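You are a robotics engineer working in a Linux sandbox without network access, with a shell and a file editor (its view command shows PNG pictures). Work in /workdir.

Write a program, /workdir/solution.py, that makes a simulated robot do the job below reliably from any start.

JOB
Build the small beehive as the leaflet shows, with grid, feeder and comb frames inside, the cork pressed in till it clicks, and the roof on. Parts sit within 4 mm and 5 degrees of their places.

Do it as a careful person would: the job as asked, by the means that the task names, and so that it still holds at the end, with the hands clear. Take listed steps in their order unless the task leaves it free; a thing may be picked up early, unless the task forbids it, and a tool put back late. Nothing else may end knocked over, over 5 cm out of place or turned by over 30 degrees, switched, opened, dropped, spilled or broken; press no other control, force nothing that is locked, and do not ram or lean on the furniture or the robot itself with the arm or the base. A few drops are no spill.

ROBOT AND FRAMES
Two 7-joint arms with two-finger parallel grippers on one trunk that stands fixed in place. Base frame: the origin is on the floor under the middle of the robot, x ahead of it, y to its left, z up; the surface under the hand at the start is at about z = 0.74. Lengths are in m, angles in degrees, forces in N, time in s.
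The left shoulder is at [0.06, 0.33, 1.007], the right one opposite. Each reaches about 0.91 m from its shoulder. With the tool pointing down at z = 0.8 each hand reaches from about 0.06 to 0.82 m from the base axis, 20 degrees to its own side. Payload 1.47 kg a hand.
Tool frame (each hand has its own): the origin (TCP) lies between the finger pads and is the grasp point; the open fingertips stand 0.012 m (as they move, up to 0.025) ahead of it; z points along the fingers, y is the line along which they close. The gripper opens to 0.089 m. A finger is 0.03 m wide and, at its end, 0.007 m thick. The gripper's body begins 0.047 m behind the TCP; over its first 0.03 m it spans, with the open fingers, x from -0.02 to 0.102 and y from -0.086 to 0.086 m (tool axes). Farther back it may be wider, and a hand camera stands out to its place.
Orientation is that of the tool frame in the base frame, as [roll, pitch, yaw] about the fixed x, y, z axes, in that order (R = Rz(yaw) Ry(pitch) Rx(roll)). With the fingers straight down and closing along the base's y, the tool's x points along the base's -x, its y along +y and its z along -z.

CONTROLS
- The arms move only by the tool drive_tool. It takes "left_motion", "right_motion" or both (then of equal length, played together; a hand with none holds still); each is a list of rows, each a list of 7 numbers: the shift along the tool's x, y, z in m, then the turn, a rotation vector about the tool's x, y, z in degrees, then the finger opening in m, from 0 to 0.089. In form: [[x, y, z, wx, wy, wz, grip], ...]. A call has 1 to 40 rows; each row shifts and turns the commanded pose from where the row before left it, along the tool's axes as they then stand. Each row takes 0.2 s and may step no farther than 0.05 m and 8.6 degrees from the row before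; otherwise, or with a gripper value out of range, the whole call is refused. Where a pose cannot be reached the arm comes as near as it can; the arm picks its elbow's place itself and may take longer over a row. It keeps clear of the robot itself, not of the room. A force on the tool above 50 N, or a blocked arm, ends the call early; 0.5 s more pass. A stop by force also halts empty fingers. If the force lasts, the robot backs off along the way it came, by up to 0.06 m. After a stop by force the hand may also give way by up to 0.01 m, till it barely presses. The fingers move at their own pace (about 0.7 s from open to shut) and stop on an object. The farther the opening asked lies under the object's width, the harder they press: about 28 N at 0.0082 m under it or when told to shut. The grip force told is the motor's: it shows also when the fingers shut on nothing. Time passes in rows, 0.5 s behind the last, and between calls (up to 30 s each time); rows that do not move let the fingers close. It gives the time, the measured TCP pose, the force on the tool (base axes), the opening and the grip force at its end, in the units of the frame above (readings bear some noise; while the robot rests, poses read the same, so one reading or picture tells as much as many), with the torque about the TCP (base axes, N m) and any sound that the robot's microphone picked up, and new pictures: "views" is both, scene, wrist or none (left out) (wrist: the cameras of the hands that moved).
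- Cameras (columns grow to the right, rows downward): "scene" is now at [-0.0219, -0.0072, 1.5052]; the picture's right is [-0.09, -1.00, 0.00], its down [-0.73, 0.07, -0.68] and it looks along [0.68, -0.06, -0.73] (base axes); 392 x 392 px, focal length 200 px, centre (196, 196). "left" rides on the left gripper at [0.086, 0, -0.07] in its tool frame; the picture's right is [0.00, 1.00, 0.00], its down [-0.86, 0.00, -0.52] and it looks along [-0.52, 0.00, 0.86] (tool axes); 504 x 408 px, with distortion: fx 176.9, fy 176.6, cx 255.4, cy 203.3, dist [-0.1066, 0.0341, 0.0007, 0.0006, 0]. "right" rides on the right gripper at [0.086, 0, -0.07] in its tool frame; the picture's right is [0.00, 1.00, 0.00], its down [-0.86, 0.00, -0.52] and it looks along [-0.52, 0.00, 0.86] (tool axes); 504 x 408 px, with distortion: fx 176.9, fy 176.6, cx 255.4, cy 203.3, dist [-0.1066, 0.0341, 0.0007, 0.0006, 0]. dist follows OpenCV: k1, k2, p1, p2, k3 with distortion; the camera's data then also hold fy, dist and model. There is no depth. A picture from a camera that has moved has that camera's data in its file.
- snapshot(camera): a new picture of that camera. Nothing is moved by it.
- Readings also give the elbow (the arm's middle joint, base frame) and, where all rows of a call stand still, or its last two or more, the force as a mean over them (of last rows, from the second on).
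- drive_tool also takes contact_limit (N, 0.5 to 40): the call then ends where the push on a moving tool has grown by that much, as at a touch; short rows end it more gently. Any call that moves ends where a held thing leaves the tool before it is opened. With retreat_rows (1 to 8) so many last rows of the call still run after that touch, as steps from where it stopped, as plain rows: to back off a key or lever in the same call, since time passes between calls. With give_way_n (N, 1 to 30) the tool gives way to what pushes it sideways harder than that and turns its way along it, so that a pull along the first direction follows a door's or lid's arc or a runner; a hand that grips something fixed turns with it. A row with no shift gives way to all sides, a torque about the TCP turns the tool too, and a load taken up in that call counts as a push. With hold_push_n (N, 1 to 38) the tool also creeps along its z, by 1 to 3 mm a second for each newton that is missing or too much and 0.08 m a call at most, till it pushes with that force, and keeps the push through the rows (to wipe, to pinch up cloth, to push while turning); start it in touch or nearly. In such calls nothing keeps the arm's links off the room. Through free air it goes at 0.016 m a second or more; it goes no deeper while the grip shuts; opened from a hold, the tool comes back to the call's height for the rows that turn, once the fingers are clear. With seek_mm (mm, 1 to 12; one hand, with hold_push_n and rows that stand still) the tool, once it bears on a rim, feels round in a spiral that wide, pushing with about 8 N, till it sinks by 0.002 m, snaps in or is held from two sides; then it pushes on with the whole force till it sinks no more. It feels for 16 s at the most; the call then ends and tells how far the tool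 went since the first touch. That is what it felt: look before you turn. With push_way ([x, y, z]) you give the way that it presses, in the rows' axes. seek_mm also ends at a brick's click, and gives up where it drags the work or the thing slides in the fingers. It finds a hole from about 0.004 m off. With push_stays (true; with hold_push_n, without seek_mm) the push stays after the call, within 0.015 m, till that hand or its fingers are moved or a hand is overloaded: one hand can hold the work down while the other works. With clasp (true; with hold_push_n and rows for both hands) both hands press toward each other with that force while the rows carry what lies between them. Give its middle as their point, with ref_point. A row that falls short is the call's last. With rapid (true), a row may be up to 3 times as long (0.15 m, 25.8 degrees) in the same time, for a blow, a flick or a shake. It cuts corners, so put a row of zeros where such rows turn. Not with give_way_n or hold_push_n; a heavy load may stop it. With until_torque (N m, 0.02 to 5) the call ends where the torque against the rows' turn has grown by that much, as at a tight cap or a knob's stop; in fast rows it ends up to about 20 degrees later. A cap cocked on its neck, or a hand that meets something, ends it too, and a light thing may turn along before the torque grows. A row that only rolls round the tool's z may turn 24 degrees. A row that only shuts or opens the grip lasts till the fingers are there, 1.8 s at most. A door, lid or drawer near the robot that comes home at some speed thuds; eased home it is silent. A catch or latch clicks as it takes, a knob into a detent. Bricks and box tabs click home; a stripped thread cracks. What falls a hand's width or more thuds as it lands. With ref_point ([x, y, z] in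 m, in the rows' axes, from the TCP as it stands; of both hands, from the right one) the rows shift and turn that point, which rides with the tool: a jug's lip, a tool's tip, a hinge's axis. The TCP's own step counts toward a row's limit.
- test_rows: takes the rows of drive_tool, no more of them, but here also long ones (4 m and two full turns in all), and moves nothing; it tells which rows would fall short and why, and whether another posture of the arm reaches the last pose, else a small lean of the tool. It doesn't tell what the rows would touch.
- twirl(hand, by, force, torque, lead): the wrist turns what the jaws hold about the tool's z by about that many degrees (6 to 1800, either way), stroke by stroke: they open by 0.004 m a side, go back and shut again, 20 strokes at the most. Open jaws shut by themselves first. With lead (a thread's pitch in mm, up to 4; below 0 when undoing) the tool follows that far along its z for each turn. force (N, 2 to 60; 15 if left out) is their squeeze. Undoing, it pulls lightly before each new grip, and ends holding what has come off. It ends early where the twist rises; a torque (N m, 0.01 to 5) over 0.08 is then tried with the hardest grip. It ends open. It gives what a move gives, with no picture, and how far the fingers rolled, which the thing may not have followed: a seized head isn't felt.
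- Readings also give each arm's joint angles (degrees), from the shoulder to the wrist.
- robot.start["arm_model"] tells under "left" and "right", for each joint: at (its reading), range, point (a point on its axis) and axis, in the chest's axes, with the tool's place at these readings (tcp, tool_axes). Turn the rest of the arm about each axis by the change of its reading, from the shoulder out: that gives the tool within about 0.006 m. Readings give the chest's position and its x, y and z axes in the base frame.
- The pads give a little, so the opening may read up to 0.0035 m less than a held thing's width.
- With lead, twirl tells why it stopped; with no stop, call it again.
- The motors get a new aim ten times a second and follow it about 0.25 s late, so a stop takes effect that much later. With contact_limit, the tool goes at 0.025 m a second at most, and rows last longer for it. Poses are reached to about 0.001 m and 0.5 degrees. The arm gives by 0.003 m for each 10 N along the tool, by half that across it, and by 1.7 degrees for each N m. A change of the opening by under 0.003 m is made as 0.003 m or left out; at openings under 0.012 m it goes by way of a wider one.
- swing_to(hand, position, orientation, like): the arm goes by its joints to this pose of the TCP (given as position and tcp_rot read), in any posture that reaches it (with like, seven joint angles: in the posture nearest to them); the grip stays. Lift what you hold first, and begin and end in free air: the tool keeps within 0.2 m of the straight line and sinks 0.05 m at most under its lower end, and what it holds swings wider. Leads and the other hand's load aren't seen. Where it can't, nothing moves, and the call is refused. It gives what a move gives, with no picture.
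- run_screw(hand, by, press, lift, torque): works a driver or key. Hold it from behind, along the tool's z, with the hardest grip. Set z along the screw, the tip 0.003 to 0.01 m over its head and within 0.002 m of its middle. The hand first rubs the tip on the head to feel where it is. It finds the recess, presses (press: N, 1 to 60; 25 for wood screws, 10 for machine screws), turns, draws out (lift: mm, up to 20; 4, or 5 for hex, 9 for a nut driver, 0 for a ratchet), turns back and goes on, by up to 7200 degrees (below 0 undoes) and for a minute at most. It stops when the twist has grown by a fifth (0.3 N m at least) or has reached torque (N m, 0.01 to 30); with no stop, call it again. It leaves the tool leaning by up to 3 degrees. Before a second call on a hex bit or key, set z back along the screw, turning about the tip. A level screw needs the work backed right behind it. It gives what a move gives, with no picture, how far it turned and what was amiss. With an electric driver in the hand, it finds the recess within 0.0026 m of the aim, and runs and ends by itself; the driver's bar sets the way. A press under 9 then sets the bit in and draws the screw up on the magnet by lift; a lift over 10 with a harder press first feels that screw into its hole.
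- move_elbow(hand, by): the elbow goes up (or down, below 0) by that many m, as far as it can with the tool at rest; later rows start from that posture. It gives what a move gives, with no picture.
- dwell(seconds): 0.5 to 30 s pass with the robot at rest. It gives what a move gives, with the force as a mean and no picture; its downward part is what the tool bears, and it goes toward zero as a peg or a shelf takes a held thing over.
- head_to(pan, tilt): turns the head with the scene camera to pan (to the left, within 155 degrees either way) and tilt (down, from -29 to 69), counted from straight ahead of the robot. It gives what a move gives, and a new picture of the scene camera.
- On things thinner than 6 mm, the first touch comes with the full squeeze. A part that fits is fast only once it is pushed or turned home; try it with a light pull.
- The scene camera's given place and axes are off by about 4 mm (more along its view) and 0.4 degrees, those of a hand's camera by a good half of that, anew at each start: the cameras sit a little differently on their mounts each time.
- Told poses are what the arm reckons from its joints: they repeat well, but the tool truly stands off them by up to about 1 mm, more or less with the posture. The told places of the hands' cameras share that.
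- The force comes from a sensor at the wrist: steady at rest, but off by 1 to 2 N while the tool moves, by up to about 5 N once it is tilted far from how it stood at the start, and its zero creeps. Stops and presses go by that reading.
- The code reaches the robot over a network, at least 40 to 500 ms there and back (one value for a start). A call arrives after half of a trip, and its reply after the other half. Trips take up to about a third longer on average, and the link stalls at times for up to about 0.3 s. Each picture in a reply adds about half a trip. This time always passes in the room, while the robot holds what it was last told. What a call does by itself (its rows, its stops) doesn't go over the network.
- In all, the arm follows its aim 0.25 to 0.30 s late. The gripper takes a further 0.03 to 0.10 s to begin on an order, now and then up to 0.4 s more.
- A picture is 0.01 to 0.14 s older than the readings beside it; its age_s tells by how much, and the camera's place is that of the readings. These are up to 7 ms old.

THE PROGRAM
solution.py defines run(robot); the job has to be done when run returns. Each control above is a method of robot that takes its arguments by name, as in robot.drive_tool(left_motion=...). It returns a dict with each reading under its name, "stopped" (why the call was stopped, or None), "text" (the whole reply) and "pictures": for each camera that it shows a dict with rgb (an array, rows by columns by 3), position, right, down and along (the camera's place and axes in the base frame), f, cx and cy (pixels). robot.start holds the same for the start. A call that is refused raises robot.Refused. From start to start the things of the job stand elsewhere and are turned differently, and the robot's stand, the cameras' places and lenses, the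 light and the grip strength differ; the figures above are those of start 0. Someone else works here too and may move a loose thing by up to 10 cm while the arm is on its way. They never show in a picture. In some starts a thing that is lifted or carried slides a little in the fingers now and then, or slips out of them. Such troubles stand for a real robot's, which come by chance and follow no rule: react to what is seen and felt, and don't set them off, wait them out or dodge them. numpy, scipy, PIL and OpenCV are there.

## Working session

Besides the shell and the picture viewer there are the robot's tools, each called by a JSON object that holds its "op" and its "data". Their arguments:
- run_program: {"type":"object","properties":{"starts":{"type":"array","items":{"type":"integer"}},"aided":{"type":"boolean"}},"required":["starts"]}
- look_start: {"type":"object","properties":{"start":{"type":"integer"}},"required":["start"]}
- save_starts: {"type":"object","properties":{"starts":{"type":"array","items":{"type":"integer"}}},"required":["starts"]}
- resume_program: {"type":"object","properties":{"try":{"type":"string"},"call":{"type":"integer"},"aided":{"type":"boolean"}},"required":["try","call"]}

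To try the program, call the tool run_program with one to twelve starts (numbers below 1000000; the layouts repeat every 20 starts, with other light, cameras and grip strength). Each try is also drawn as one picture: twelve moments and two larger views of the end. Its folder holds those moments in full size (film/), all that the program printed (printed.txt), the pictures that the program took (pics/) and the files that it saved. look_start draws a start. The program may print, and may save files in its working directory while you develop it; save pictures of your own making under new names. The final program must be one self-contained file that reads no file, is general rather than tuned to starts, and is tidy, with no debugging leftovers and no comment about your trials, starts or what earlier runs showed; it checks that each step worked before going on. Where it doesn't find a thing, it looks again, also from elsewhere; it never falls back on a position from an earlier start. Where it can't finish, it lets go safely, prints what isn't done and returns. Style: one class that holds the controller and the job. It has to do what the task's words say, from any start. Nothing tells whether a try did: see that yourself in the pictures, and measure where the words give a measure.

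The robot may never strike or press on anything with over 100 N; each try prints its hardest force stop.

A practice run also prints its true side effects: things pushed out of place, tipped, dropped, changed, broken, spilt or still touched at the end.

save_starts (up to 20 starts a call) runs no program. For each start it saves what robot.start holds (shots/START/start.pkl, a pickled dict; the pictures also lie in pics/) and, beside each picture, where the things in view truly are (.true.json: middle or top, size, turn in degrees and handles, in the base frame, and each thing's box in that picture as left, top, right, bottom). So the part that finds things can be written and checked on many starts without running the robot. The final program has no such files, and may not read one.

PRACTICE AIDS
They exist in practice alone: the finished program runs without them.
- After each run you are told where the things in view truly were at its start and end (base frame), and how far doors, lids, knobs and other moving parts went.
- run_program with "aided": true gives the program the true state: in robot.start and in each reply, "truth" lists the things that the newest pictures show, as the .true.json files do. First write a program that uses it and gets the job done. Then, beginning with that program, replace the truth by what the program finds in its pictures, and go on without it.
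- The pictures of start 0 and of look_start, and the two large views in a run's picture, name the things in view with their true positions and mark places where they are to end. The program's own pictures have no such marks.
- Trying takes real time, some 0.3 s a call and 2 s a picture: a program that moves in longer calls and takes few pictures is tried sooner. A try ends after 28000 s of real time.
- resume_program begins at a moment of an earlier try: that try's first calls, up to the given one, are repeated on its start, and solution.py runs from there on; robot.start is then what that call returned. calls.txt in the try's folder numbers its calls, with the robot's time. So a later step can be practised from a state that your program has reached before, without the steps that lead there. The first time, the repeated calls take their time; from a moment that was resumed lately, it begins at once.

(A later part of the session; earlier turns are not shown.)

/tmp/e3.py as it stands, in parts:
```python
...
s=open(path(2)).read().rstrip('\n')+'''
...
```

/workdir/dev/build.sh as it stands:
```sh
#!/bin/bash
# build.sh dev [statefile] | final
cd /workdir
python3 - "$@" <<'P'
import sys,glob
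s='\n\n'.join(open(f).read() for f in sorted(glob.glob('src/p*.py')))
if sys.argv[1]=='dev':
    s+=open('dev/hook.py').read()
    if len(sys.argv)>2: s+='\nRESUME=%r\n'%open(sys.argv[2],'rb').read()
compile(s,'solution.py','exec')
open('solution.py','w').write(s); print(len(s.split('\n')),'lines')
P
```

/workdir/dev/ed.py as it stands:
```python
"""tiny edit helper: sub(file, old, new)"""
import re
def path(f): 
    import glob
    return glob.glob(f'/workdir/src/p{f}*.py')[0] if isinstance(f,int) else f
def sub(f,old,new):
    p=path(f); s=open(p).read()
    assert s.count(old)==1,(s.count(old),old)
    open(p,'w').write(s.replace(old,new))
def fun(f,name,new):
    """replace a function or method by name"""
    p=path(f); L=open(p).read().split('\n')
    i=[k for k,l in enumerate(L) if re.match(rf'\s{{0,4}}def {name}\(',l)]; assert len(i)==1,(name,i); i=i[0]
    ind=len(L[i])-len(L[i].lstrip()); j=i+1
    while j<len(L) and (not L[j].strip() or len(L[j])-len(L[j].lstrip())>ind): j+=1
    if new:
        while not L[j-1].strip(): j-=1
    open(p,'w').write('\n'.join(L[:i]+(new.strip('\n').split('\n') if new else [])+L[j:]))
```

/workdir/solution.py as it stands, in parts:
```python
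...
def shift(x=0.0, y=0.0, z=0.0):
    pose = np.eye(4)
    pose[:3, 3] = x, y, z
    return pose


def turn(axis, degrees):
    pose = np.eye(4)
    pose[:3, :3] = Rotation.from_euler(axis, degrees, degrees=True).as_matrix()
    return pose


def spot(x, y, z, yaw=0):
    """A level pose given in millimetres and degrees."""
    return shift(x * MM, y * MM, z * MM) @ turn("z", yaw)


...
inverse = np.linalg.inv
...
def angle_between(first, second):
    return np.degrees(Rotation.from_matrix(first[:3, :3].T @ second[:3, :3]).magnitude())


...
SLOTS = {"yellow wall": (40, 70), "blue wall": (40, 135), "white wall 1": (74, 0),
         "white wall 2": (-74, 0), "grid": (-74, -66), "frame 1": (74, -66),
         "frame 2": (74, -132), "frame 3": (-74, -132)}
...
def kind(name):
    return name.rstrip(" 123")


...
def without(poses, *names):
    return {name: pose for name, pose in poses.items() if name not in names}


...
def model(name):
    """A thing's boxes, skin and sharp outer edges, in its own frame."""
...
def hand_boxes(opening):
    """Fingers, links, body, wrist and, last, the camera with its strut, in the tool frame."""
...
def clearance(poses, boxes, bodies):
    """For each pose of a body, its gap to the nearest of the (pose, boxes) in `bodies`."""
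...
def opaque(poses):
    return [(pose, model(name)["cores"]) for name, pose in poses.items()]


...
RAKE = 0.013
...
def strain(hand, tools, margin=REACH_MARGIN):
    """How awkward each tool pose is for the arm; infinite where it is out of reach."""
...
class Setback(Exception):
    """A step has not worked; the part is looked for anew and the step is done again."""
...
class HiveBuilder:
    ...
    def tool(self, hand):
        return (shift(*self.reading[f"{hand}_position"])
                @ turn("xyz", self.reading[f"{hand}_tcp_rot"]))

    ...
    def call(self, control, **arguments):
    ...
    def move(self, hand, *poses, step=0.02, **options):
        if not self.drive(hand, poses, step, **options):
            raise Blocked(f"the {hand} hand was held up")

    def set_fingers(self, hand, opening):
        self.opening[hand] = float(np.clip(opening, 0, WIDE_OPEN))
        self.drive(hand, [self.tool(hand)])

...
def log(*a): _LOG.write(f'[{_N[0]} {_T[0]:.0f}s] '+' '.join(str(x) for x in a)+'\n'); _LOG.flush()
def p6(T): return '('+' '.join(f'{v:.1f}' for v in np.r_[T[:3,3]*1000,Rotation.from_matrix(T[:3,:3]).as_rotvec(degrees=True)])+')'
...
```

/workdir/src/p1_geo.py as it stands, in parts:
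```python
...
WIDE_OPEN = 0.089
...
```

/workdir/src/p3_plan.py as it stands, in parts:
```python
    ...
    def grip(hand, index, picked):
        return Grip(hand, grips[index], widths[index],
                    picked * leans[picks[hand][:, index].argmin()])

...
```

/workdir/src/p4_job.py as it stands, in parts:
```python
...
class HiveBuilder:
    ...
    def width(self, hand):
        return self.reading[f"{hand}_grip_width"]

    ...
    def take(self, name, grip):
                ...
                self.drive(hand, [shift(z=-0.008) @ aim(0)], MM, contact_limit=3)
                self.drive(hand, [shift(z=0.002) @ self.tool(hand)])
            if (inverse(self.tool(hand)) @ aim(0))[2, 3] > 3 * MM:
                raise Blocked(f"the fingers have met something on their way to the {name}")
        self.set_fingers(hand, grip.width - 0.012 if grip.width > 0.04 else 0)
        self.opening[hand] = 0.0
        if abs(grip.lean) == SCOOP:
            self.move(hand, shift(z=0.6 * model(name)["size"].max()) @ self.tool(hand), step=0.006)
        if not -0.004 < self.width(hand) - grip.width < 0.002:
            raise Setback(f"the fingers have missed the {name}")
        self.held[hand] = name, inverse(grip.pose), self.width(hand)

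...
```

{"op": "resume_program", "data": {"try": "059_start420", "call": 387, "aided": true}}

```text
start 420: the program ran to its end; ended at 2077 s after 489 calls; force stops 0; side effects: hive grid is still touched; picture: runs/060_start420/film.png
truly, at the start (base frame, m): hive floor middle [0.59, -0.112, 0.807], turned 76.0 degrees; yellow hive wall middle [0.601, 0.184, 0.8], turned -100.0 degrees; blue hive wall middle [0.663, 0.173, 0.8], turned -100.0 degrees; white hive wall middle [0.552, 0.308, 0.8], turned -100.0 degrees; white hive wall middle [0.527, 0.162, 0.8], turned -100.0 degrees; red queen grid middle [0.487, 0.319, 0.799], turned -100.0 degrees; comb frame middle [0.462, 0.173, 0.796], turned -100.0 degrees; comb frame middle [0.422, 0.33, 0.796], turned -100.0 degrees; comb frame middle [0.397, 0.184, 0.796], turned -100.0 degrees; green entrance gate middle [0.732, 0.336, 0.754], turned -83.0 degrees; bee feeder middle [0.392, -0.117, 0.782], turned -176.0 degrees; inner cover middle [0.4, -0.442, 0.753], turned -92.0 degrees; hive roof middle [0.613, -0.436, 0.775], turned -85.0 degrees; cork middle [0.409, -0.238, 0.752], turned 71.0 degrees; panel board middle [0.54, 0.235, 0.771], turned -100.0 degrees
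truly, at the end (base frame, m): hive floor middle [0.588, -0.111, 0.807], turned 77.0 degrees; yellow hive wall middle [0.635, -0.121, 0.8], turned 77.0 degrees; blue hive wall middle [0.515, -0.094, 0.8], turned 77.0 degrees; white hive wall middle [0.597, -0.009, 0.8], turned 167.0 degrees; white hive wall middle [0.551, -0.207, 0.8], turned 167.0 degrees; red queen grid middle [0.323, 0.518, 1.044], turned -3.0 degrees; comb frame middle [0.464, 0.173, 0.796], turned -100.0 degrees; comb frame middle [0.418, 0.331, 0.797], turned -100.0 degrees; comb frame middle [0.399, 0.184, 0.796], turned -100.0 degrees; green entrance gate middle [0.735, 0.334, 0.754], turned -82.0 degrees; bee feeder middle [0.392, -0.117, 0.782], turned -176.0 degrees; inner cover middle [0.4, -0.442, 0.753], turned -92.0 degrees; hive roof middle [0.613, -0.436, 0.775], turned -85.0 degrees; cork middle [0.409, -0.238, 0.752], turned 71.0 degrees
Setback: the fingers have missed the grid.
Setback: the hive or the grid is not to be seen.
Setback: the hive or the grid is not to be seen.
Setback: the hive or the grid is not to be seen.
Setback: the hive or the grid is not to be seen.
Setback: the hive or the grid is not to be seen.
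Setback: the hive or the grid is not to be seen.
Setback: the hive or the grid is not to be seen.
Setback: the hive or the grid is not to be seen.
Stopped: the grid could not be built in.
Not done: grid, feeder, frame 1, frame 2, frame 3, gate, cover, cork, roof.
```

```bash
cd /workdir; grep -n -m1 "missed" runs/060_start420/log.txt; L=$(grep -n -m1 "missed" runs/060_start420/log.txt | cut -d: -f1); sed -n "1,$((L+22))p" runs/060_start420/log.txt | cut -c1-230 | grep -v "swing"
```

```text
41:[38 909s] SETBACK the fingers have missed the grid
[14 835s]    . drive l 10  [0.4202, 0.0201, 1.0599] F [0.2, 0.4, -1.0] M [-0.07, 0.02, 0.0] w 0.0883
[27 858s]    . drive r 10  [0.4204, -0.0198, 1.0596] F [-0.1, 0.0, -0.2] M [-0.03, -0.01, 0.01] w 0.089
[28 860s]  find m1 hive True (588.5 -110.9 809.0 0.0 0.0 77.0) 0.89
[28 860s]  find m1 rack True (540.8 235.5 771.5 -0.0 -0.0 -100.0) 0.81
[28 860s]  find m1 leaflet True (828.9 -143.8 874.7 -23.8 23.3 -86.7) 0.99
[28 860s]  find m1 feeder True (392.0 -116.6 781.9 0.0 0.0 3.5) 0.88
[28 860s]  find m1 frame 1 True (463.6 173.8 796.0 -0.0 -0.0 -100.0) 0.73
[28 860s]  find m1 frame 2 True (398.4 185.3 796.0 -0.0 -0.0 -100.0) 0.77
[28 860s]  find m1 frame 3 True (409.1 334.1 794.1 17.7 -21.3 -98.4) 0.84
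[28 860s]  find m1 gate True (735.0 336.2 753.6 39.8 -35.3 -77.6) 0.78
[28 860s]  find m1 cover True (399.4 -441.1 752.0 -0.0 -0.0 -91.9) 0.92
[28 860s]  find m1 cork True (409.7 -237.6 752.0 0.0 0.0 180.0) 0.80
[28 860s]  find m1 roof True (612.3 -435.0 774.5 0.0 0.0 94.5) 0.85
[28 860s]  find m1 grid True (462.7 441.0 751.8 53.2 -86.8 -76.7) 0.97
[28 860s] STEP grid cpu 29
[28 860s]  plan grid 12.7 left w89 lean0 (-20.0 12.0 44.5 0.0 -127.3 127.3) right w6 lean0 (18.9 0.0 78.6 -0.0 -172.5 -0.0)
[30 894s]    . drive l 10  [0.4702, 0.4682, 0.8807] F [0.0, 0.5, -1.1] M [-0.09, -0.01, 0.01] w 0.0883
[31 894s]  m2 l | grid 1.00 (0.6 -0.4 -0.4 -0.5 0.2 0.5) 
[32 895s]    . drive l 1  [0.4702, 0.4682, 0.8804] F [0.0, 0.6, -1.2] M [-0.11, -0.01, 0.01] w 0.0883
[33 898s]    . drive l 8  [0.4709, 0.4674, 0.8095] F [-0.1, 0.4, -1.3] M [-0.09, -0.01, 0.01] w 0.0883
[34 898s]  m3 ll | grid 0.90 (-0.2 0.2 0.1 0.1 -0.0 0.5) 
[35 899s]    . drive l 2  [0.464, 0.464, 0.7879] F [0.3, 0.3, -1.2] M [-0.08, 0.01, -0.01] w 0.0883
[36 901s]    . drive l 8 {'contact_limit': 8} [0.4627, 0.4644, 0.7664] F [0.2, 0.3, -1.2] M [-0.08, -0.01, 0.0] w 0.0883
[37 908s]    . drive l 30  [0.4785, 0.458, 0.7597] F [-2.2, 2.6, -1.7] M [-0.13, -0.02, -0.16] w 0.0912
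[38 909s]    . drive l 1  [0.4787, 0.4579, 0.7599] F [-2.9, 1.6, -0.7] M [-0.13, -0.01, -0.24] w 0.0912
[38 909s] SETBACK the fingers have missed the grid
[39 910s]    . drive l 1  [0.4786, 0.4579, 0.7598] F [-3.0, 1.5, -0.7] M [-0.12, 0.01, -0.23] w 0.0912
[40 912s]    . drive l 10  [0.4789, 0.4574, 1.0594] F [0.2, 0.6, -2.4] M [-0.12, 0.01, 0.0] w 0.0912
[55 936s]    . drive l 10  [0.4199, 0.0199, 1.06] F [-0.1, 0.8, -1.4] M [-0.1, -0.01, 0.0] w 0.0912
[68 961s]    . drive r 10  [0.4199, -0.0204, 1.0604] F [0.0, 0.1, 0.1] M [-0.03, -0.02, 0.01] w 0.089
[69 963s]  find m4 hive True (588.6 -111.0 809.0 0.0 0.0 77.0) 0.79
[69 963s]  find m4 rack True (540.8 235.5 771.5 -0.0 -0.0 -100.0) 0.55
[69 963s]  find m4 leaflet True (829.1 -143.8 874.9 -23.8 23.3 -86.7) 0.94
```

View /workdir/runs/060_start420/film.png

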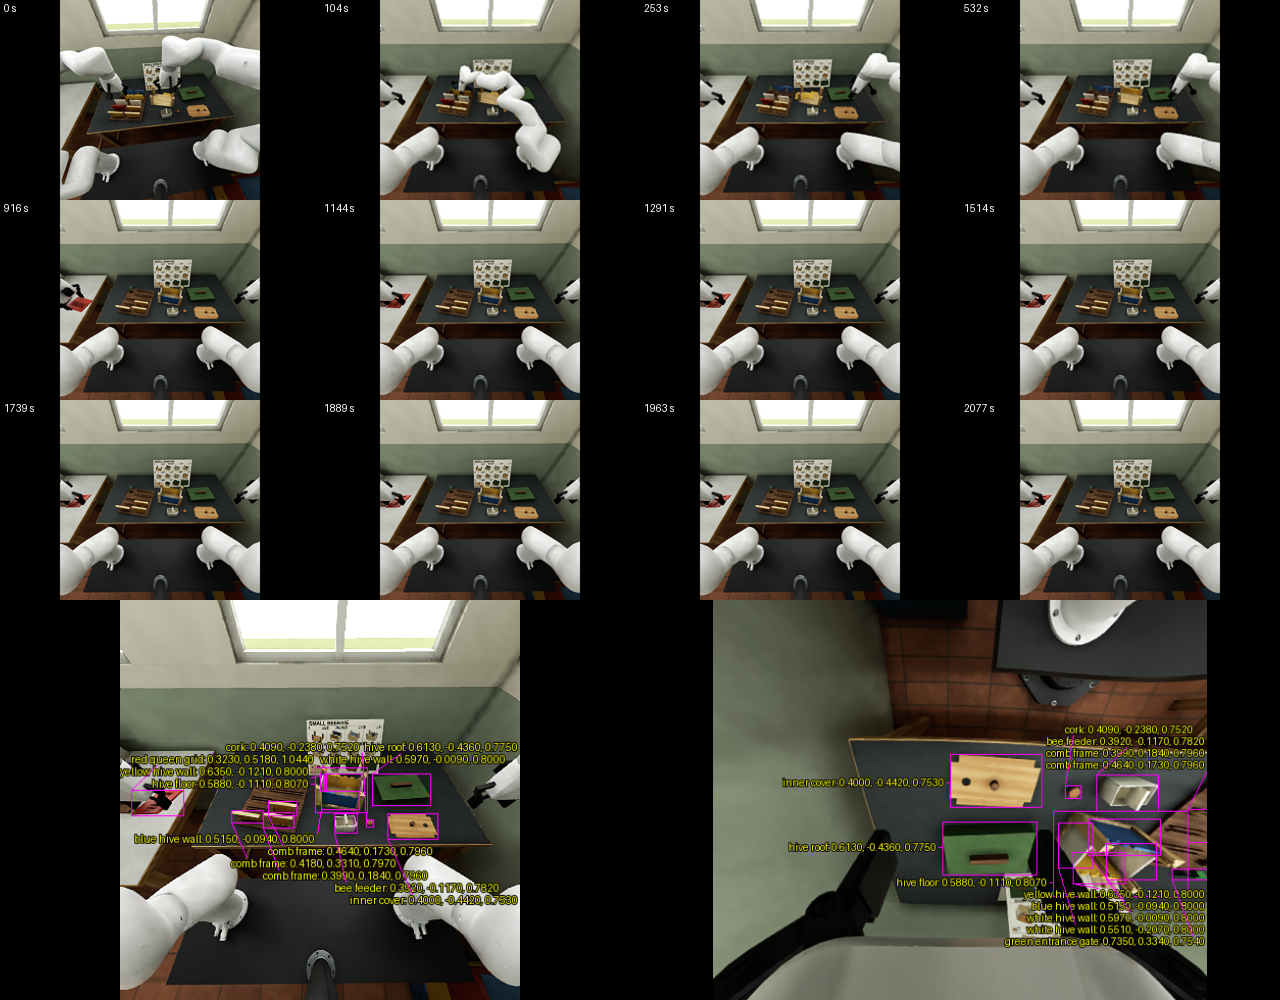

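```bash
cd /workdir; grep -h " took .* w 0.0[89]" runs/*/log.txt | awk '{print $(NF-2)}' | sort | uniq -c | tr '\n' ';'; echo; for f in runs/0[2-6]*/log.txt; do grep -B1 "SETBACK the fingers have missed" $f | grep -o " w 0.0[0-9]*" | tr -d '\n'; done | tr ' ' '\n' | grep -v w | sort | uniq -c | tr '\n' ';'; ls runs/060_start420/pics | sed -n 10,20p
```

```text
      3 0.0819;      1 0.082;      2 0.0821;      1 0.0822;      1 0.0823;      1 0.0888;      1 0.0891;      2 0.0893;      1 0.0899;      1 0.0901;      1 0.0903;
      1 ;     31 0.0;      1 0.008;      1 0.0104;      1 0.0105;      1 0.0168;      2 0.0181;      1 0.0285;      2 0.0307;      1 0.0315;      1 0.0779;      1 0.0787;      1 0.0794;      1 0.0912;439_left.png
441_left.json
441_left.png
444_left.json
444_left.png
448_right.json
448_right.png
450_right.json
450_right.png
452_right.json
452_right.png
```

```bash
cd /workdir/dev && export OMP_NUM_THREADS=1 OPENBLAS_NUM_THREADS=1 PYTHONPATH=.:$PYTHONPATH && python - <<'P'
from ed import *
sub(4,'''if not -0.004 < self.width(hand) - grip.width < 0.002:''','''if not -0.004 < min(self.width(hand), WIDE_OPEN) - grip.width < 0.002:''')
P
cd /workdir && dev/build.sh dev dev/st_059_start420_402.pkl
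```

```text
2176 lines
```

{"op": "resume_program", "data": {"try": "059_start420", "call": 387, "aided": true}}

```text
start 420: the program ran to its end; ended at 2204 s after 680 calls; force stops 0; side effects: none; picture: runs/061_start420/film.png
truly, at the start (base frame, m): hive floor middle [0.59, -0.112, 0.807], turned 76.0 degrees; yellow hive wall middle [0.601, 0.184, 0.8], turned -100.0 degrees; blue hive wall middle [0.663, 0.173, 0.8], turned -100.0 degrees; white hive wall middle [0.552, 0.308, 0.8], turned -100.0 degrees; white hive wall middle [0.527, 0.162, 0.8], turned -100.0 degrees; red queen grid middle [0.487, 0.319, 0.799], turned -100.0 degrees; comb frame middle [0.462, 0.173, 0.796], turned -100.0 degrees; comb frame middle [0.422, 0.33, 0.796], turned -100.0 degrees; comb frame middle [0.397, 0.184, 0.796], turned -100.0 degrees; green entrance gate middle [0.732, 0.336, 0.754], turned -83.0 degrees; bee feeder middle [0.392, -0.117, 0.782], turned -176.0 degrees; inner cover middle [0.4, -0.442, 0.753], turned -92.0 degrees; hive roof middle [0.613, -0.436, 0.775], turned -85.0 degrees; cork middle [0.409, -0.238, 0.752], turned 71.0 degrees; panel board middle [0.54, 0.235, 0.771], turned -100.0 degrees
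truly, at the end (base frame, m): hive floor middle [0.588, -0.111, 0.807], turned 77.0 degrees; blue hive wall middle [0.516, -0.094, 0.8], turned 77.0 degrees; white hive wall middle [0.597, -0.009, 0.8], turned 167.0 degrees; hive roof middle [0.573, -0.109, 0.87], turned -103.0 degrees
Setback: the grid has left the fingers.
Setback: the grid has left the fingers.
Setback: the feeder has left the fingers.
Setback: the gate has left the fingers.
Setback: the cork or the hive is not where it should be.
The hive is built.
```

```bash
cd /workdir; grep -nE "SETBACK|INPLACE|STEP| plan | took |!" runs/061_start420/log.txt | grep -v "as much as was asked" | cut -c1-220 | head -90
```

```text
29:[28 858s] STEP grid cpu 29
30:[28 858s]  plan grid 12.6 left w89 lean0 (-20.0 12.0 44.5 90.0 0.0 0.0) right w6 lean0 (18.9 0.0 78.6 -0.0 -172.5 -0.0)
42:[39 911s]  took grid w 0.0909 force 28.0
45:[41 915s]  plan grid 5.9 left w91 lean0 (-20.0 12.0 44.5 90.0 0.0 -0.0) right w6 lean0 (18.9 -0.0 78.6 -179.6 0.0 11.8)
48:[42 920s]   ! heard: thud / stopped in row 20 (left hand): the held thing left the tool; the commanded pose is now the measured one ['heard']
49:[42 920s] SETBACK the grid has left the fingers
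83:[75 975s] INPLACE grid False (84.6 -401.9 15.0 -89.5 2.0 -1.9) truth [  88.3 -356.8  -29.5] yaw -2 tilt 90
84:[75 975s] INPLACE grid False (-84.6 401.9 15.0 -2.8 -125.6 126.6) truth [-88.3 356.8 -29.5] yaw -2 tilt 90
85:[75 975s]  plan grid 11.6 left w89 lean0 (-22.7 -10.2 44.5 15.7 119.3 119.3) right w6 lean0 (18.0 0.0 78.7 0.0 180.0 0.0)
97:[86 1022s]  took grid w 0.089 force 28.0
100:[88 1026s]  plan grid 5.1 left w89 lean0 (-22.7 -10.2 44.5 15.7 119.3 119.3) right w6 lean0 (18.0 0.0 78.7 0.0 180.0 0.0)
103:[89 1029s]   ! heard: thud / stopped in row 12 (left hand): the held thing left the tool; the commanded pose is now the measured one ['heard']
104:[89 1029s] SETBACK the grid has left the fingers
138:[122 1086s] INPLACE grid False (81.6 -309.3 14.9 -88.4 -15.2 15.3) truth [  68.5 -267.   -29.5] yaw 20 tilt 90
139:[122 1086s] INPLACE grid False (-81.6 309.3 14.9 -20.0 116.0 -117.3) truth [-68.5 267.  -29.5] yaw 20 tilt 90
140:[122 1086s]  plan grid 12.4 left w89 lean0 (-23.9 -14.5 44.5 15.7 119.3 119.3) right w6 lean0 (18.0 -0.0 78.7 -180.0 0.0 0.0)
152:[133 1134s]  took grid w 0.0896 force 26.2
155:[135 1138s]  plan grid 5.1 left w90 lean0 (-23.9 -14.5 44.5 15.7 119.3 119.3) right w6 lean0 (18.0 0.0 78.7 0.0 180.0 0.0)
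167:[147 1155s]  took grid w 0.0061 force 27.1
172:[151 1164s]  plan grid 0.0 right w6 lean0 (18.0 0.0 78.7 0.0 180.0 0.0)
196:[171 1197s] INPLACE grid True (0.1 0.4 0.1 -0.0 0.1 0.0) truth [-0.8  1.3  0.5] yaw 0 tilt 0
218:[202 1250s] STEP feeder cpu 96
219:[202 1250s]  plan feeder 0.4 left w8 lean0 (-0.9 0.0 76.7 0.0 172.5 0.0)
230:[212 1274s]  took feeder w 0.008 force 27.9
233:[214 1277s]  plan feeder 0.3 left w8 lean0 (-0.9 0.0 76.7 0.0 172.5 0.0)
236:[215 1279s]   ! heard: thud / stopped in row 7 (left hand): the held thing left the tool; the commanded pose is now the measured one ['heard']
237:[215 1279s] SETBACK the feeder has left the fingers
270:[248 1335s] INPLACE feeder False (-106.3 168.1 -15.0 0.0 0.0 148.8) truth [-106.9  168.1  -14.9] yaw -31 tilt 0
271:[248 1335s] INPLACE feeder False (106.3 -168.1 -15.0 0.0 0.0 -31.2) truth [ 106.9 -168.1  -14.9] yaw -31 tilt 0
272:[248 1335s]  plan feeder 0.3 left w8 lean0 (0.9 -0.0 76.7 -179.6 0.0 11.8)
283:[258 1374s]  took feeder w 0.008 force 28.1
286:[260 1378s]  plan feeder 0.3 left w8 lean0 (0.9 -0.0 76.7 -179.6 0.0 11.8)
308:[278 1409s] INPLACE feeder True (-0.5 0.6 -0.3 -0.1 0.0 -0.4) truth [0.1 0.2 0.1] yaw 0 tilt 0
331:[310 1465s] STEP frame 1 cpu 130
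332:[310 1465s]  plan frame 3 1.1 right w16 lean0 (22.1 0.0 79.0 -0.0 -172.5 -0.0)
333:[310 1465s]  plan frame 1 0.5 right w16 lean0 (-0.0 0.0 79.0 0.0 180.0 0.0)
334:[310 1465s]  plan frame 2 0.5 right w16 lean0 (-0.0 0.0 79.0 0.0 180.0 0.0)
344:[319 1490s]  took frame 2 w 0.0157 force 28.0
347:[321 1494s]  plan frame 2 0.5 right w16 lean0 (-0.0 0.0 79.0 0.0 180.0 0.0)
371:[341 1530s] INPLACE frame 2 True (-0.6 -1.4 -0.1 0.0 0.1 -0.4) truth [-0.5 -0.9  0. ] yaw 0 tilt 0
372:[341 1530s] STEP frame 2 cpu 138
373:[341 1530s]  plan frame 3 1.0 right w16 lean0 (22.1 0.0 79.0 -0.0 -172.5 -0.0)
374:[341 1530s]  plan frame 1 0.4 right w16 lean0 (-0.0 0.0 79.0 0.0 180.0 0.0)
385:[351 1551s]  took frame 1 w 0.0157 force 28.3
388:[353 1555s]  plan frame 1 0.4 right w16 lean0 (-0.0 0.0 79.0 0.0 180.0 0.0)
411:[372 1591s] INPLACE frame 1 True (-0.1 -1.7 -0.2 0.0 0.1 -0.3) truth [-0.4 -1.9  0. ] yaw 0 tilt 0
412:[372 1591s] STEP frame 3 cpu 146
413:[372 1591s]  plan frame 3 1.0 right w16 lean0 (22.1 0.0 79.0 -0.0 -172.5 -0.0)
424:[382 1610s]  took frame 3 w 0.0157 force 28.5
427:[384 1614s]  plan frame 3 0.4 right w16 lean0 (22.1 0.0 79.0 -0.0 -172.5 -0.0)
450:[403 1648s] INPLACE frame 3 True (-0.9 -1.4 0.1 0.0 -0.2 -0.1) truth [-1.7 -1.3  0. ] yaw 0 tilt 0
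451:[403 1648s] STEP gate cpu 152
452:[403 1648s]  plan gate 5.7 left w44 lean0 (0.0 10.9 34.9 100.8 100.8 -41.8) right w18 lean0 (-0.0 -24.6 76.8 -123.4 123.4 8.1)
464:[414 1669s]  took gate w 0.0442 force 27.9
467:[416 1672s]   ! stopped in row 9 (left hand): the held thing left the tool; the commanded pose is now the measured one []
468:[416 1672s] SETBACK the gate has left the fingers
496:[448 1726s] INPLACE gate False (541.8 -72.2 -14.9 27.8 -78.0 -120.5) truth [519.3 -33.8 -43. ] yaw 41 tilt 66
497:[448 1726s]  plan gate 6.1 left w44 lean0 (0.0 16.2 45.4 95.8 95.8 -47.3) right w18 lean0 (-0.0 -24.6 76.8 -123.4 123.4 8.1)
507:[457 1763s]  took gate w 0.0442 force 27.4
510:[459 1767s]  plan gate 5.5 left w44 lean0 (0.0 16.2 45.4 95.8 95.8 -47.3) right w18 lean0 (-0.0 -24.6 76.8 -123.4 123.4 8.1)
521:[470 1783s]  took gate w 0.0179 force 27.7
526:[474 1790s]  plan gate 0.5 right w18 lean0 (-0.0 -24.6 76.8 -123.4 123.4 8.1)
547:[492 1825s] INPLACE gate True (1.6 -0.3 -0.6 0.1 0.1 0.1) truth [ 1.6 -0.6  0. ] yaw 0 tilt 0
569:[523 1880s] STEP cover cpu 191
570:[523 1880s]  plan cover 0.5 right w22 lean0 (0.0 0.0 33.5 127.3 127.3 -0.0)
580:[532 1902s]  took cover w 0.0221 force 28.0
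583:[534 1905s]  plan cover 0.3 right w22 lean0 (0.0 0.0 33.5 127.3 127.3 -0.0)
605:[552 1936s] INPLACE cover True (0.7 -0.1 0.0 -0.0 -0.1 0.2) truth [ 0.7 -0.5  1.1] yaw 0 tilt 0
606:[552 1936s] STEP cork cpu 194
607:[552 1936s]  plan cork 0.4 left w28 lean0 (0.0 0.0 35.3 166.3 68.9 -0.0)
620:[564 1971s]  took cork w 0.0288 force 28.3
623:[566 1975s]  plan cork 0.4 left w29 lean0 (0.0 0.0 35.3 166.3 68.9 -0.0)
633:[575 2001s] SETBACK the cork or the hive is not where it should be
650:[594 2036s]  plan cork 0.4 left w29 lean0 (0.0 0.0 35.3 166.3 68.9 -0.0)
674:[613 2087s]   ! heard: snap ['heard']
680:[619 2096s] INPLACE cork True (-0.8 -0.3 -0.0 -0.0 -0.1 -0.1) truth [-1.3  0.6  0. ] yaw 19 tilt 0
703:[651 2152s] STEP roof cpu 248
704:[651 2152s]  plan roof 0.0 right w20 lean0 (-0.0 0.0 75.5 0.0 180.0 0.0)
713:[659 2171s]  took roof w 0.0198 force 28.0
716:[661 2175s]  plan roof 0.0 right w20 lean0 (-0.0 0.0 75.5 0.0 180.0 0.0)
735:[677 2198s] INPLACE roof True (-0.8 -0.0 -0.7 0.3 0.1 -0.0) truth [-1.4  0.1  0.5] yaw 0 tilt 0
```

```bash
cd /workdir && cat dev/rk2.py; cp -r src dev/src_bak20
```

```text
# rake experiment (dev only): small parts are dropped at awkward places and fetched again
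def _drop(s,r):
    (h,(name,in_hand,_)),=s.held.items(); others=without(s.poses,name)
    d=np.min([length((s.table-shoulder(x))[:,:2]) for x in HANDS],axis=0)
    edge=elbow_room(s.table,s.table,{'hive':shift(9)@s.poses['hive']}); near=elbow_room(s.table,s.table+0,without(others,'leaflet'))
    lf=elbow_room(s.table,s.table,{'leaflet':s.poses['leaflet']}) if 'leaflet' in s.poses else edge
    ok=s.table[(edge>.16)&(lf>.10)&(near>.03)&(d>.5)&(d<.76)]
    for _ in range(4000):
        p=ok[r.integers(len(ok))]; t=pointing_down(0,0,0,r.uniform(0,360))@turn('y',r.uniform(-55,55))@turn('z',r.uniform(0,360))
        t=shift(*p+[0,0,.05]-middle(name,t@in_hand))@t
        if strain(h,climb(h,t,4,1.1),margin=.01).max()<2 and clearance(climb(h,t,4),hand_boxes(.06),opaque(others)+[TABLE_TOP]).min()>.015: break
    else: log('no drop place'); t=s.tool(h)
    s.park(OTHER[h]); s.travel(h,t); s.held.clear(); log('FORCED DROP',name,p6(s.poses[name]))
    s.set_fingers(h,s.width(h)+0.012); s.call('dwell',seconds=1.0)

_de=HiveBuilder.deliver; _done=set(); _ch=HiveBuilder.choose
def _rng(s): return np.random.default_rng([len(_done),int(abs(s.robot.start['left_position'][0])*1e4)])
def _deliver(s,name,place):
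    if name=='cork' and name not in _done:
        _done.add(name); _drop(s,_rng(s)); raise Setback('the cork was dropped on purpose')
    return _de(s,name,place)
def _choose(s,step):
    k=int(abs(s.robot.start['left_position'][0])*1e4)%3
    if step==('cover','roof','-')[k] and 'gate' not in _done:
        _done.add('gate'); p=plan_move('gate',s.poses,PLACES['gate']); log('SABOTAGE',step,p.cost)
        if p.grips:
            try: s.pick_up('gate',p.grips[0]); _drop(s,_rng(s))
            finally: s.poses['gate']=s.seat('gate',PLACES['gate'])
            raise Setback('the gate was pulled on purpose')
    return _ch(s,step)
HiveBuilder.deliver=_deliver; HiveBuilder.choose=_choose
```

```bash
cd /workdir && cat > dev/rk3.py <<'P'

# rack experiment (dev only): panels are let go just over the rack and fetched again
LAST=7
_de=HiveBuilder.deliver; _done=set()
def _deliver(s,name,place):
    k=int(abs(s.robot.start['left_position'][0])*1e4); r=np.random.default_rng([len(_done),k])
    if kind(name) in('grid','frame') and kind(name) not in _done:
        _done.add(kind(name)); (h,(_,in_hand,_)),=s.held.items(); others=without(s.poses,name); x,y=SLOTS[name]
        for _ in range(500):
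            side=-1 if name=='grid' else r.choice([-1,1])
            p=s.poses['rack']@spot(x+r.uniform(-10,10),y+side*r.uniform(13,18),30)@turn('x',-side*r.uniform(4,10))
            p=min((p,p@turn('z',180)),key=lambda q:angle_between(q,s.poses[name])); t=p@inverse(in_hand)
            if strain(h,t)<3 and clearance(t,hand_boxes(.03),opaque(others))[0]>.003 and clearance(p,model(name)['boxes'],opaque(others))[0]>.002: break
        else: log('no drop place'); return _de(s,name,place)
        s.move(h,shift(z=s.tool(h)[2,3]-t[2,3]-.02)@t); s.move(h,t,contact_limit=6); s.held.clear(); log('FORCED DROP',name,p6(inverse(s.poses['rack'])@p))
        s.set_fingers(h,s.width(h)+0.016); s.move(h,shift(z=.06)@s.tool(h)); s.call('dwell',seconds=1.0)
        raise Setback(f'the {name} was dropped on purpose')
    return _de(s,name,place)
HiveBuilder.deliver=_deliver
_pr=plan_rake
def plan_rake(name,poses,*a):
    p=_pr(name,poses,*a); log(' RAKE',name,p6(inverse(poses['rack'])@poses[name]),None if p is None else (p[0],(p[2][:3,3]@poses['rack'][:3,:3]).round(3))); return p
P
dev/build.sh dev && cat dev/rk3.py >> solution.py && python -c "compile(open('solution.py').read(),'s','exec')"
```

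```text
2174 lines
```

{"op": "run_program", "data": {"starts": [580,583,586,589,592,597], "aided": true}}

```text
start 580: the program ran to its end; ended at 2443 s after 935 calls; force stops 0; side effects: hive frame2 on the floor; picture: runs/062_start580/film.png
truly, at the start (base frame, m): hive floor middle [0.59, -0.112, 0.807], turned 76.0 degrees; yellow hive wall middle [0.601, 0.184, 0.8], turned -100.0 degrees; blue hive wall middle [0.663, 0.173, 0.8], turned -100.0 degrees; white hive wall middle [0.552, 0.308, 0.8], turned -100.0 degrees; white hive wall middle [0.527, 0.162, 0.8], turned -100.0 degrees; red queen grid middle [0.487, 0.319, 0.799], turned -100.0 degrees; comb frame middle [0.462, 0.173, 0.796], turned -100.0 degrees; comb frame middle [0.422, 0.33, 0.796], turned -100.0 degrees; comb frame middle [0.397, 0.184, 0.796], turned -100.0 degrees; green entrance gate middle [0.732, 0.336, 0.754], turned -83.0 degrees; bee feeder middle [0.392, -0.117, 0.782], turned -176.0 degrees; inner cover middle [0.4, -0.442, 0.753], turned -92.0 degrees; hive roof middle [0.613, -0.436, 0.775], turned -85.0 degrees; cork middle [0.41, -0.238, 0.752], turned 71.0 degrees; panel board middle [0.54, 0.235, 0.771], turned -100.0 degrees
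truly, at the end (base frame, m): hive floor middle [0.589, -0.112, 0.807], turned 76.0 degrees; yellow hive wall middle [0.636, -0.122, 0.8], turned 76.0 degrees; blue hive wall middle [0.517, -0.093, 0.8], turned 76.0 degrees; white hive wall middle [0.599, -0.009, 0.8], turned 166.0 degrees; white hive wall middle [0.55, -0.207, 0.8], turned 166.0 degrees; red queen grid middle [0.583, -0.073, 0.799], turned -14.0 degrees; comb frame middle [0.462, 0.173, 0.796], turned -100.0 degrees; comb frame middle [0.407, 0.332, 0.794], turned -100.0 degrees; comb frame middle [0.357, 0.136, 0.006], turned -161.0 degrees; green entrance gate middle [0.732, 0.336, 0.754], turned -83.0 degrees; bee feeder middle [0.593, -0.041, 0.797], turned -104.0 degrees; inner cover middle [0.4, -0.442, 0.753], turned -92.0 degrees; hive roof middle [0.613, -0.436, 0.775], turned -85.0 degrees; cork middle [0.41, -0.238, 0.752], turned 71.0 degrees
Setback: the white wall 1 has left the fingers.
Setback: the grid was dropped on purpose.
Setback: the feeder has left the fingers.
Setback: the frame 2 was dropped on purpose.
Setback: the hive or the frame 2 is not to be seen.
Setback: the hive or the frame 2 is not to be seen.
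Setback: the hive or the frame 2 is not to be seen.
Setback: the hive or the frame 2 is not to be seen.
Setback: the hive or the frame 2 is not to be seen.
Setback: the hive or the frame 2 is not to be seen.
Setback: the hive or the frame 2 is not to be seen.
Setback: the hive or the frame 2 is not to be seen.
Stopped: the frame 1 could not be built in.
Not done: frame 1, frame 2, frame 3, gate, cover, cork, roof.

start 583: the program ran to its end; ended at 1873 s after 804 calls; force stops 0; side effects: none; picture: runs/062_start583/film.png
truly, at the start (base frame, m): hive floor middle [0.5, -0.196, 0.807], turned -89.0 degrees; yellow hive wall middle [0.561, 0.059, 0.8], turned -89.0 degrees; blue hive wall middle [0.624, 0.06, 0.8], turned -89.0 degrees; white hive wall middle [0.49, 0.172, 0.8], turned -89.0 degrees; white hive wall middle [0.492, 0.024, 0.8], turned -89.0 degrees; red queen grid middle [0.424, 0.171, 0.799], turned -89.0 degrees; comb frame middle [0.426, 0.023, 0.796], turned -89.0 degrees; comb frame middle [0.358, 0.17, 0.796], turned -89.0 degrees; comb frame middle [0.36, 0.022, 0.796], turned -89.0 degrees; green entrance gate middle [0.664, 0.2, 0.75], turned 163.0 degrees; bee feeder middle [0.329, -0.247, 0.782], turned -67.0 degrees; inner cover middle [0.324, -0.519, 0.753], turned -92.0 degrees; hive roof middle [0.56, -0.49, 0.775], turned -112.0 degrees; cork middle [0.638, -0.262, 0.752], turned 176.0 degrees; panel board middle [0.491, 0.098, 0.771], turned -89.0 degrees; leaflet middle [0.782, -0.103, 0.873], turned -87.0 degrees
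truly, at the end (base frame, m): hive floor middle [0.501, -0.196, 0.807], turned -89.0 degrees; yellow hive wall middle [0.453, -0.199, 0.8], turned -89.0 degrees; blue hive wall middle [0.575, -0.196, 0.8], turned -89.0 degrees; white hive wall middle [0.517, -0.298, 0.8], turned -178.0 degrees; white hive wall middle [0.513, -0.094, 0.8], turned -179.0 degrees; red queen grid middle [0.517, -0.232, 0.799], turned 1.0 degrees; comb frame middle [0.405, 0.012, 0.798], turned -85.0 degrees; comb frame middle [0.516, -0.201, 0.804], turned -179.0 degrees; comb frame middle [0.516, -0.165, 0.804], turned 1.0 degrees; green entrance gate middle [0.662, 0.192, 0.745], turned 163.0 degrees; bee feeder middle [0.517, -0.265, 0.797], turned -88.0 degrees; inner cover middle [0.324, -0.519, 0.753], turned -92.0 degrees; hive roof middle [0.56, -0.49, 0.775], turned -112.0 degrees; cork middle [0.638, -0.262, 0.752], turned 176.0 degrees
Setback: the blue wall has left the fingers.
Setback: the grid was dropped on purpose.
Setback: the fingers have met something on their way to the grid.
Setback: the grid lay where it could not be gripped.
Setback: the grid lay where it could not be gripped.
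Setback: the grid has left the fingers.
Setback: the frame 2 was dropped on purpose.
Setback: the frame 3 has left the fingers.
Stopped: enough.
Not done: frame 3, gate, cover, cork, roof.

start 586: the program ran to its end; ended at 3089 s after 1085 calls; force stops 0; side effects: hive frame2 on the floor; picture: runs/062_start586/film.png
truly, at the start (base frame, m): hive floor middle [0.539, -0.062, 0.807], turned -88.0 degrees; yellow hive wall middle [0.523, 0.192, 0.8], turned -91.0 degrees; blue hive wall middle [0.586, 0.191, 0.8], turned -91.0 degrees; white hive wall middle [0.455, 0.307, 0.8], turned -91.0 degrees; white hive wall middle [0.454, 0.159, 0.8], turned -91.0 degrees; red queen grid middle [0.389, 0.307, 0.799], turned -91.0 degrees; comb frame middle [0.388, 0.159, 0.796], turned -91.0 degrees; comb frame middle [0.323, 0.308, 0.796], turned -91.0 degrees; comb frame middle [0.322, 0.16, 0.796], turned -91.0 degrees; green entrance gate middle [0.608, 0.437, 0.745], turned -167.0 degrees; bee feeder middle [0.333, -0.021, 0.782], turned 15.0 degrees; inner cover middle [0.414, -0.36, 0.753], turned -71.0 degrees; hive roof middle [0.687, -0.375, 0.775], turned 178.0 degrees; cork middle [0.385, -0.178, 0.752], turned -20.0 degrees; panel board middle [0.454, 0.233, 0.771], turned -91.0 degrees
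truly, at the end (base frame, m): hive floor middle [0.539, -0.063, 0.807], turned -88.0 degrees; yellow hive wall middle [0.49, -0.066, 0.8], turned -88.0 degrees; blue hive wall middle [0.613, -0.061, 0.8], turned -88.0 degrees; white hive wall middle [0.549, 0.039, 0.8], turned -178.0 degrees; white hive wall middle [0.557, -0.164, 0.8], turned -177.0 degrees; red queen grid middle [0.555, -0.098, 0.8], turned 2.0 degrees; comb frame middle [0.387, 0.16, 0.796], turned -90.0 degrees; comb frame middle [0.307, 0.308, 0.794], turned -90.0 degrees; comb frame middle [0.22, 0.214, 0.006], turned -57.0 degrees; green entrance gate middle [0.608, 0.437, 0.745], turned -167.0 degrees; bee feeder middle [0.557, -0.131, 0.797], turned 92.0 degrees; inner cover middle [0.414, -0.36, 0.753], turned -71.0 degrees; hive roof middle [0.687, -0.375, 0.775], turned 178.0 degrees; cork middle [0.385, -0.178, 0.752], turned -20.0 degrees; panel board middle [0.454, 0.233, 0.771], turned -90.0 degrees
Setback: the grid was dropped on purpose.
Setback: the grid lay where it could not be gripped.
Setback: the grid lay where it could not be gripped.
Setback: the right hand was held up.
Setback: the grid lay where it could not be gripped.
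Setback: the grid lay where it could not be gripped.
Setback: the grid lay where it could not be gripped.
Setback: the feeder is not where it was.
Setback: the frame 2 was dropped on purpose.
Setback: the hive or the frame 2 is not to be seen.
Setback: the hive or the frame 2 is not to be seen.
Setback: the hive or the frame 2 is not to be seen.
Setback: the hive or the frame 2 is not to be seen.
Setback: the hive or the frame 2 is not to be seen.
Setback: the hive or the frame 2 is not to be seen.
Setback: the hive or the frame 2 is not to be seen.
Setback: the hive or the frame 2 is not to be seen.
Stopped: the frame 1 could not be built in.
Not done: frame 1, frame 2, frame 3, gate, cover, cork, roof.

start 589: the program ran to its end; ended at 1161 s after 535 calls; force stops 0; side effects: none; picture: runs/062_start589/film.png
truly, at the start (base frame, m): hive floor middle [0.509, -0.044, 0.807], turned -98.0 degrees; yellow hive wall middle [0.551, 0.249, 0.8], turned -100.0 degrees; blue hive wall middle [0.613, 0.238, 0.8], turned -100.0 degrees; white hive wall middle [0.503, 0.373, 0.8], turned -100.0 degrees; white hive wall middle [0.477, 0.228, 0.8], turned -100.0 degrees; red queen grid middle [0.438, 0.385, 0.799], turned -100.0 degrees; comb frame middle [0.412, 0.239, 0.796], turned -100.0 degrees; comb frame middle [0.373, 0.397, 0.796], turned -100.0 degrees; comb frame middle [0.347, 0.251, 0.796], turned -100.0 degrees; green entrance gate middle [0.695, 0.349, 0.754], turned 152.0 degrees; bee feeder middle [0.345, -0.067, 0.782], turned -7.0 degrees; inner cover middle [0.39, -0.361, 0.753], turned -70.0 degrees; hive roof middle [0.594, -0.383, 0.775], turned 92.0 degrees; cork middle [0.668, -0.023, 0.752], turned 84.0 degrees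; panel board middle [0.49, 0.301, 0.771], turned -100.0 degrees; leaflet middle [0.814, -0.036, 0.873], turned -93.0 degrees
truly, at the end (base frame, m): hive floor middle [0.51, -0.044, 0.807], turned -98.0 degrees; yellow hive wall middle [0.462, -0.038, 0.8], turned -98.0 degrees; blue hive wall middle [0.584, -0.056, 0.8], turned -98.0 degrees; white hive wall middle [0.511, -0.147, 0.8], turned 171.0 degrees; white hive wall middle [0.54, 0.054, 0.8], turned 172.0 degrees; red queen grid middle [0.52, -0.082, 0.799], turned -8.0 degrees; comb frame middle [0.531, -0.016, 0.804], turned 172.0 degrees; comb frame middle [0.356, 0.397, 0.794], turned -100.0 degrees; comb frame middle [0.525, -0.051, 0.804], turned 172.0 degrees; bee feeder middle [0.515, -0.114, 0.797], turned 81.0 degrees; inner cover middle [0.39, -0.361, 0.753], turned -70.0 degrees; hive roof middle [0.594, -0.383, 0.775], turned 92.0 degrees; cork middle [0.668, -0.023, 0.752], turned 84.0 degrees; panel board middle [0.489, 0.299, 0.771], turned -100.0 degrees
Setback: the grid was dropped on purpose.
Setback: the fingers have met something on their way to the grid.
Setback: the fingers have met something on their way to the grid.
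Setback: the frame 2 was dropped on purpose.
Stopped: enough.
Not done: frame 3, gate, cover, cork, roof.

start 592: the program ran to its end; ended at 1576 s after 719 calls; force stops 0; side effects: none; picture: runs/062_start592/film.png
truly, at the start (base frame, m): hive floor middle [0.639, -0.125, 0.807], turned 162.0 degrees; yellow hive wall middle [0.653, 0.219, 0.8], turned -80.0 degrees; blue hive wall middle [0.716, 0.23, 0.8], turned -80.0 degrees; white hive wall middle [0.565, 0.318, 0.8], turned -80.0 degrees; white hive wall middle [0.592, 0.173, 0.8], turned -80.0 degrees; red queen grid middle [0.5, 0.306, 0.799], turned -80.0 degrees; comb frame middle [0.527, 0.161, 0.796], turned -80.0 degrees; comb frame middle [0.435, 0.294, 0.796], turned -80.0 degrees; comb frame middle [0.462, 0.149, 0.796], turned -80.0 degrees; green entrance gate middle [0.653, 0.436, 0.745], turned 74.0 degrees; bee feeder middle [0.444, -0.027, 0.782], turned 16.0 degrees; inner cover middle [0.446, -0.424, 0.753], turned -87.0 degrees; hive roof middle [0.681, -0.462, 0.775], turned 171.0 degrees; cork middle [0.431, -0.181, 0.752], turned 28.0 degrees; panel board middle [0.578, 0.246, 0.771], turned -80.0 degrees
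truly, at the end (base frame, m): hive floor middle [0.639, -0.125, 0.807], turned 162.0 degrees; yellow hive wall middle [0.653, -0.078, 0.8], turned 162.0 degrees; blue hive wall middle [0.616, -0.195, 0.8], turned 162.0 degrees; white hive wall middle [0.732, -0.17, 0.8], turned 71.0 degrees; white hive wall middle [0.538, -0.106, 0.8], turned -108.0 degrees; red queen grid middle [0.602, -0.127, 0.8], turned 72.0 degrees; comb frame middle [0.665, -0.148, 0.804], turned -107.0 degrees; comb frame middle [0.631, -0.137, 0.804], turned 73.0 degrees; comb frame middle [0.477, 0.155, 0.773], turned -80.0 degrees; green entrance gate middle [0.651, 0.441, 0.745], turned 70.0 degrees; bee feeder middle [0.57, -0.118, 0.797], turned -19.0 degrees; inner cover middle [0.446, -0.424, 0.753], turned -87.0 degrees; hive roof middle [0.681, -0.462, 0.775], turned 171.0 degrees; cork middle [0.431, -0.181, 0.752], turned 28.0 degrees
Setback: the grid was dropped on purpose.
Setback: the fingers have met something on their way to the grid.
Setback: the fingers have met something on their way to the grid.
Setback: the fingers have met something on their way to the grid.
Setback: the grid lay where it could not be gripped.
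Setback: the frame 2 was dropped on purpose.
Setback: the frame 2 is not where it was.
Stopped: enough.
Not done: frame 3, gate, cover, cork, roof.

start 597: the program ran to its end; ended at 2965 s after 1086 calls; force stops 0; side effects: hive frame2 on the floor; picture: runs/062_start597/film.png
truly, at the start (base frame, m): hive floor middle [0.52, -0.129, 0.807], turned -98.0 degrees; yellow hive wall middle [0.542, 0.153, 0.8], turned -90.0 degrees; blue hive wall middle [0.606, 0.154, 0.8], turned -90.0 degrees; white hive wall middle [0.472, 0.267, 0.8], turned -90.0 degrees; white hive wall middle [0.473, 0.119, 0.8], turned -90.0 degrees; red queen grid middle [0.406, 0.266, 0.799], turned -90.0 degrees; comb frame middle [0.407, 0.118, 0.796], turned -90.0 degrees; comb frame middle [0.34, 0.266, 0.796], turned -90.0 degrees; comb frame middle [0.341, 0.118, 0.796], turned -90.0 degrees; green entrance gate middle [0.626, 0.34, 0.755], turned 30.0 degrees; bee feeder middle [0.299, -0.044, 0.782], turned 8.0 degrees; inner cover middle [0.379, -0.395, 0.753], turned -86.0 degrees; hive roof middle [0.628, -0.457, 0.775], turned 4.0 degrees; cork middle [0.377, -0.228, 0.752], turned -173.0 degrees; panel board middle [0.473, 0.193, 0.771], turned -90.0 degrees; leaflet middle [0.824, -0.135, 0.873], turned -90.0 degrees
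truly, at the end (base frame, m): hive floor middle [0.52, -0.129, 0.807], turned -98.0 degrees; yellow hive wall middle [0.472, -0.123, 0.8], turned -98.0 degrees; blue hive wall middle [0.593, -0.141, 0.8], turned -98.0 degrees; white hive wall middle [0.549, -0.029, 0.8], turned 172.0 degrees; white hive wall middle [0.52, -0.232, 0.8], turned 172.0 degrees; red queen grid middle [0.53, -0.166, 0.8], turned -8.0 degrees; comb frame middle [0.14, 0.108, 0.087], turned -61.0 degrees; comb frame middle [0.535, -0.135, 0.804], turned 172.0 degrees; comb frame middle [-0.358, 0.686, 0.006], turned 50.0 degrees; green entrance gate middle [0.631, 0.35, 0.745], turned 8.0 degrees; bee feeder middle [0.525, -0.199, 0.797], turned 82.0 degrees; inner cover middle [0.379, -0.395, 0.753], turned -86.0 degrees; hive roof middle [0.628, -0.457, 0.775], turned 4.0 degrees; cork middle [0.377, -0.228, 0.752], turned -173.0 degrees
Setback: the grid was dropped on purpose.
Setback: the fingers have met something on their way to the grid.
Setback: the fingers have met something on their way to the grid.
Setback: there is no way to fetch the grid.
Setback: there is no way to fetch the grid.
Setback: there is no way to fetch the grid.
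Setback: the grid lay where it could not be gripped.
Setback: the frame 2 was dropped on purpose.
Setback: the frame 2 is not where it was.
Setback: the hive or the frame 2 is not to be seen.
Setback: the hive or the frame 2 is not to be seen.
Setback: the hive or the frame 2 is not to be seen.
Setback: the hive or the frame 2 is not to be seen.
Setback: the hive or the frame 2 is not to be seen.
Setback: the hive or the frame 2 is not to be seen.
Setback: the hive or the frame 2 is not to be seen.
Setback: the hive or the frame 2 is not to be seen.
Stopped: the frame 2 could not be built in.
Not done: frame 2, frame 3, gate, cover, cork, roof.
```

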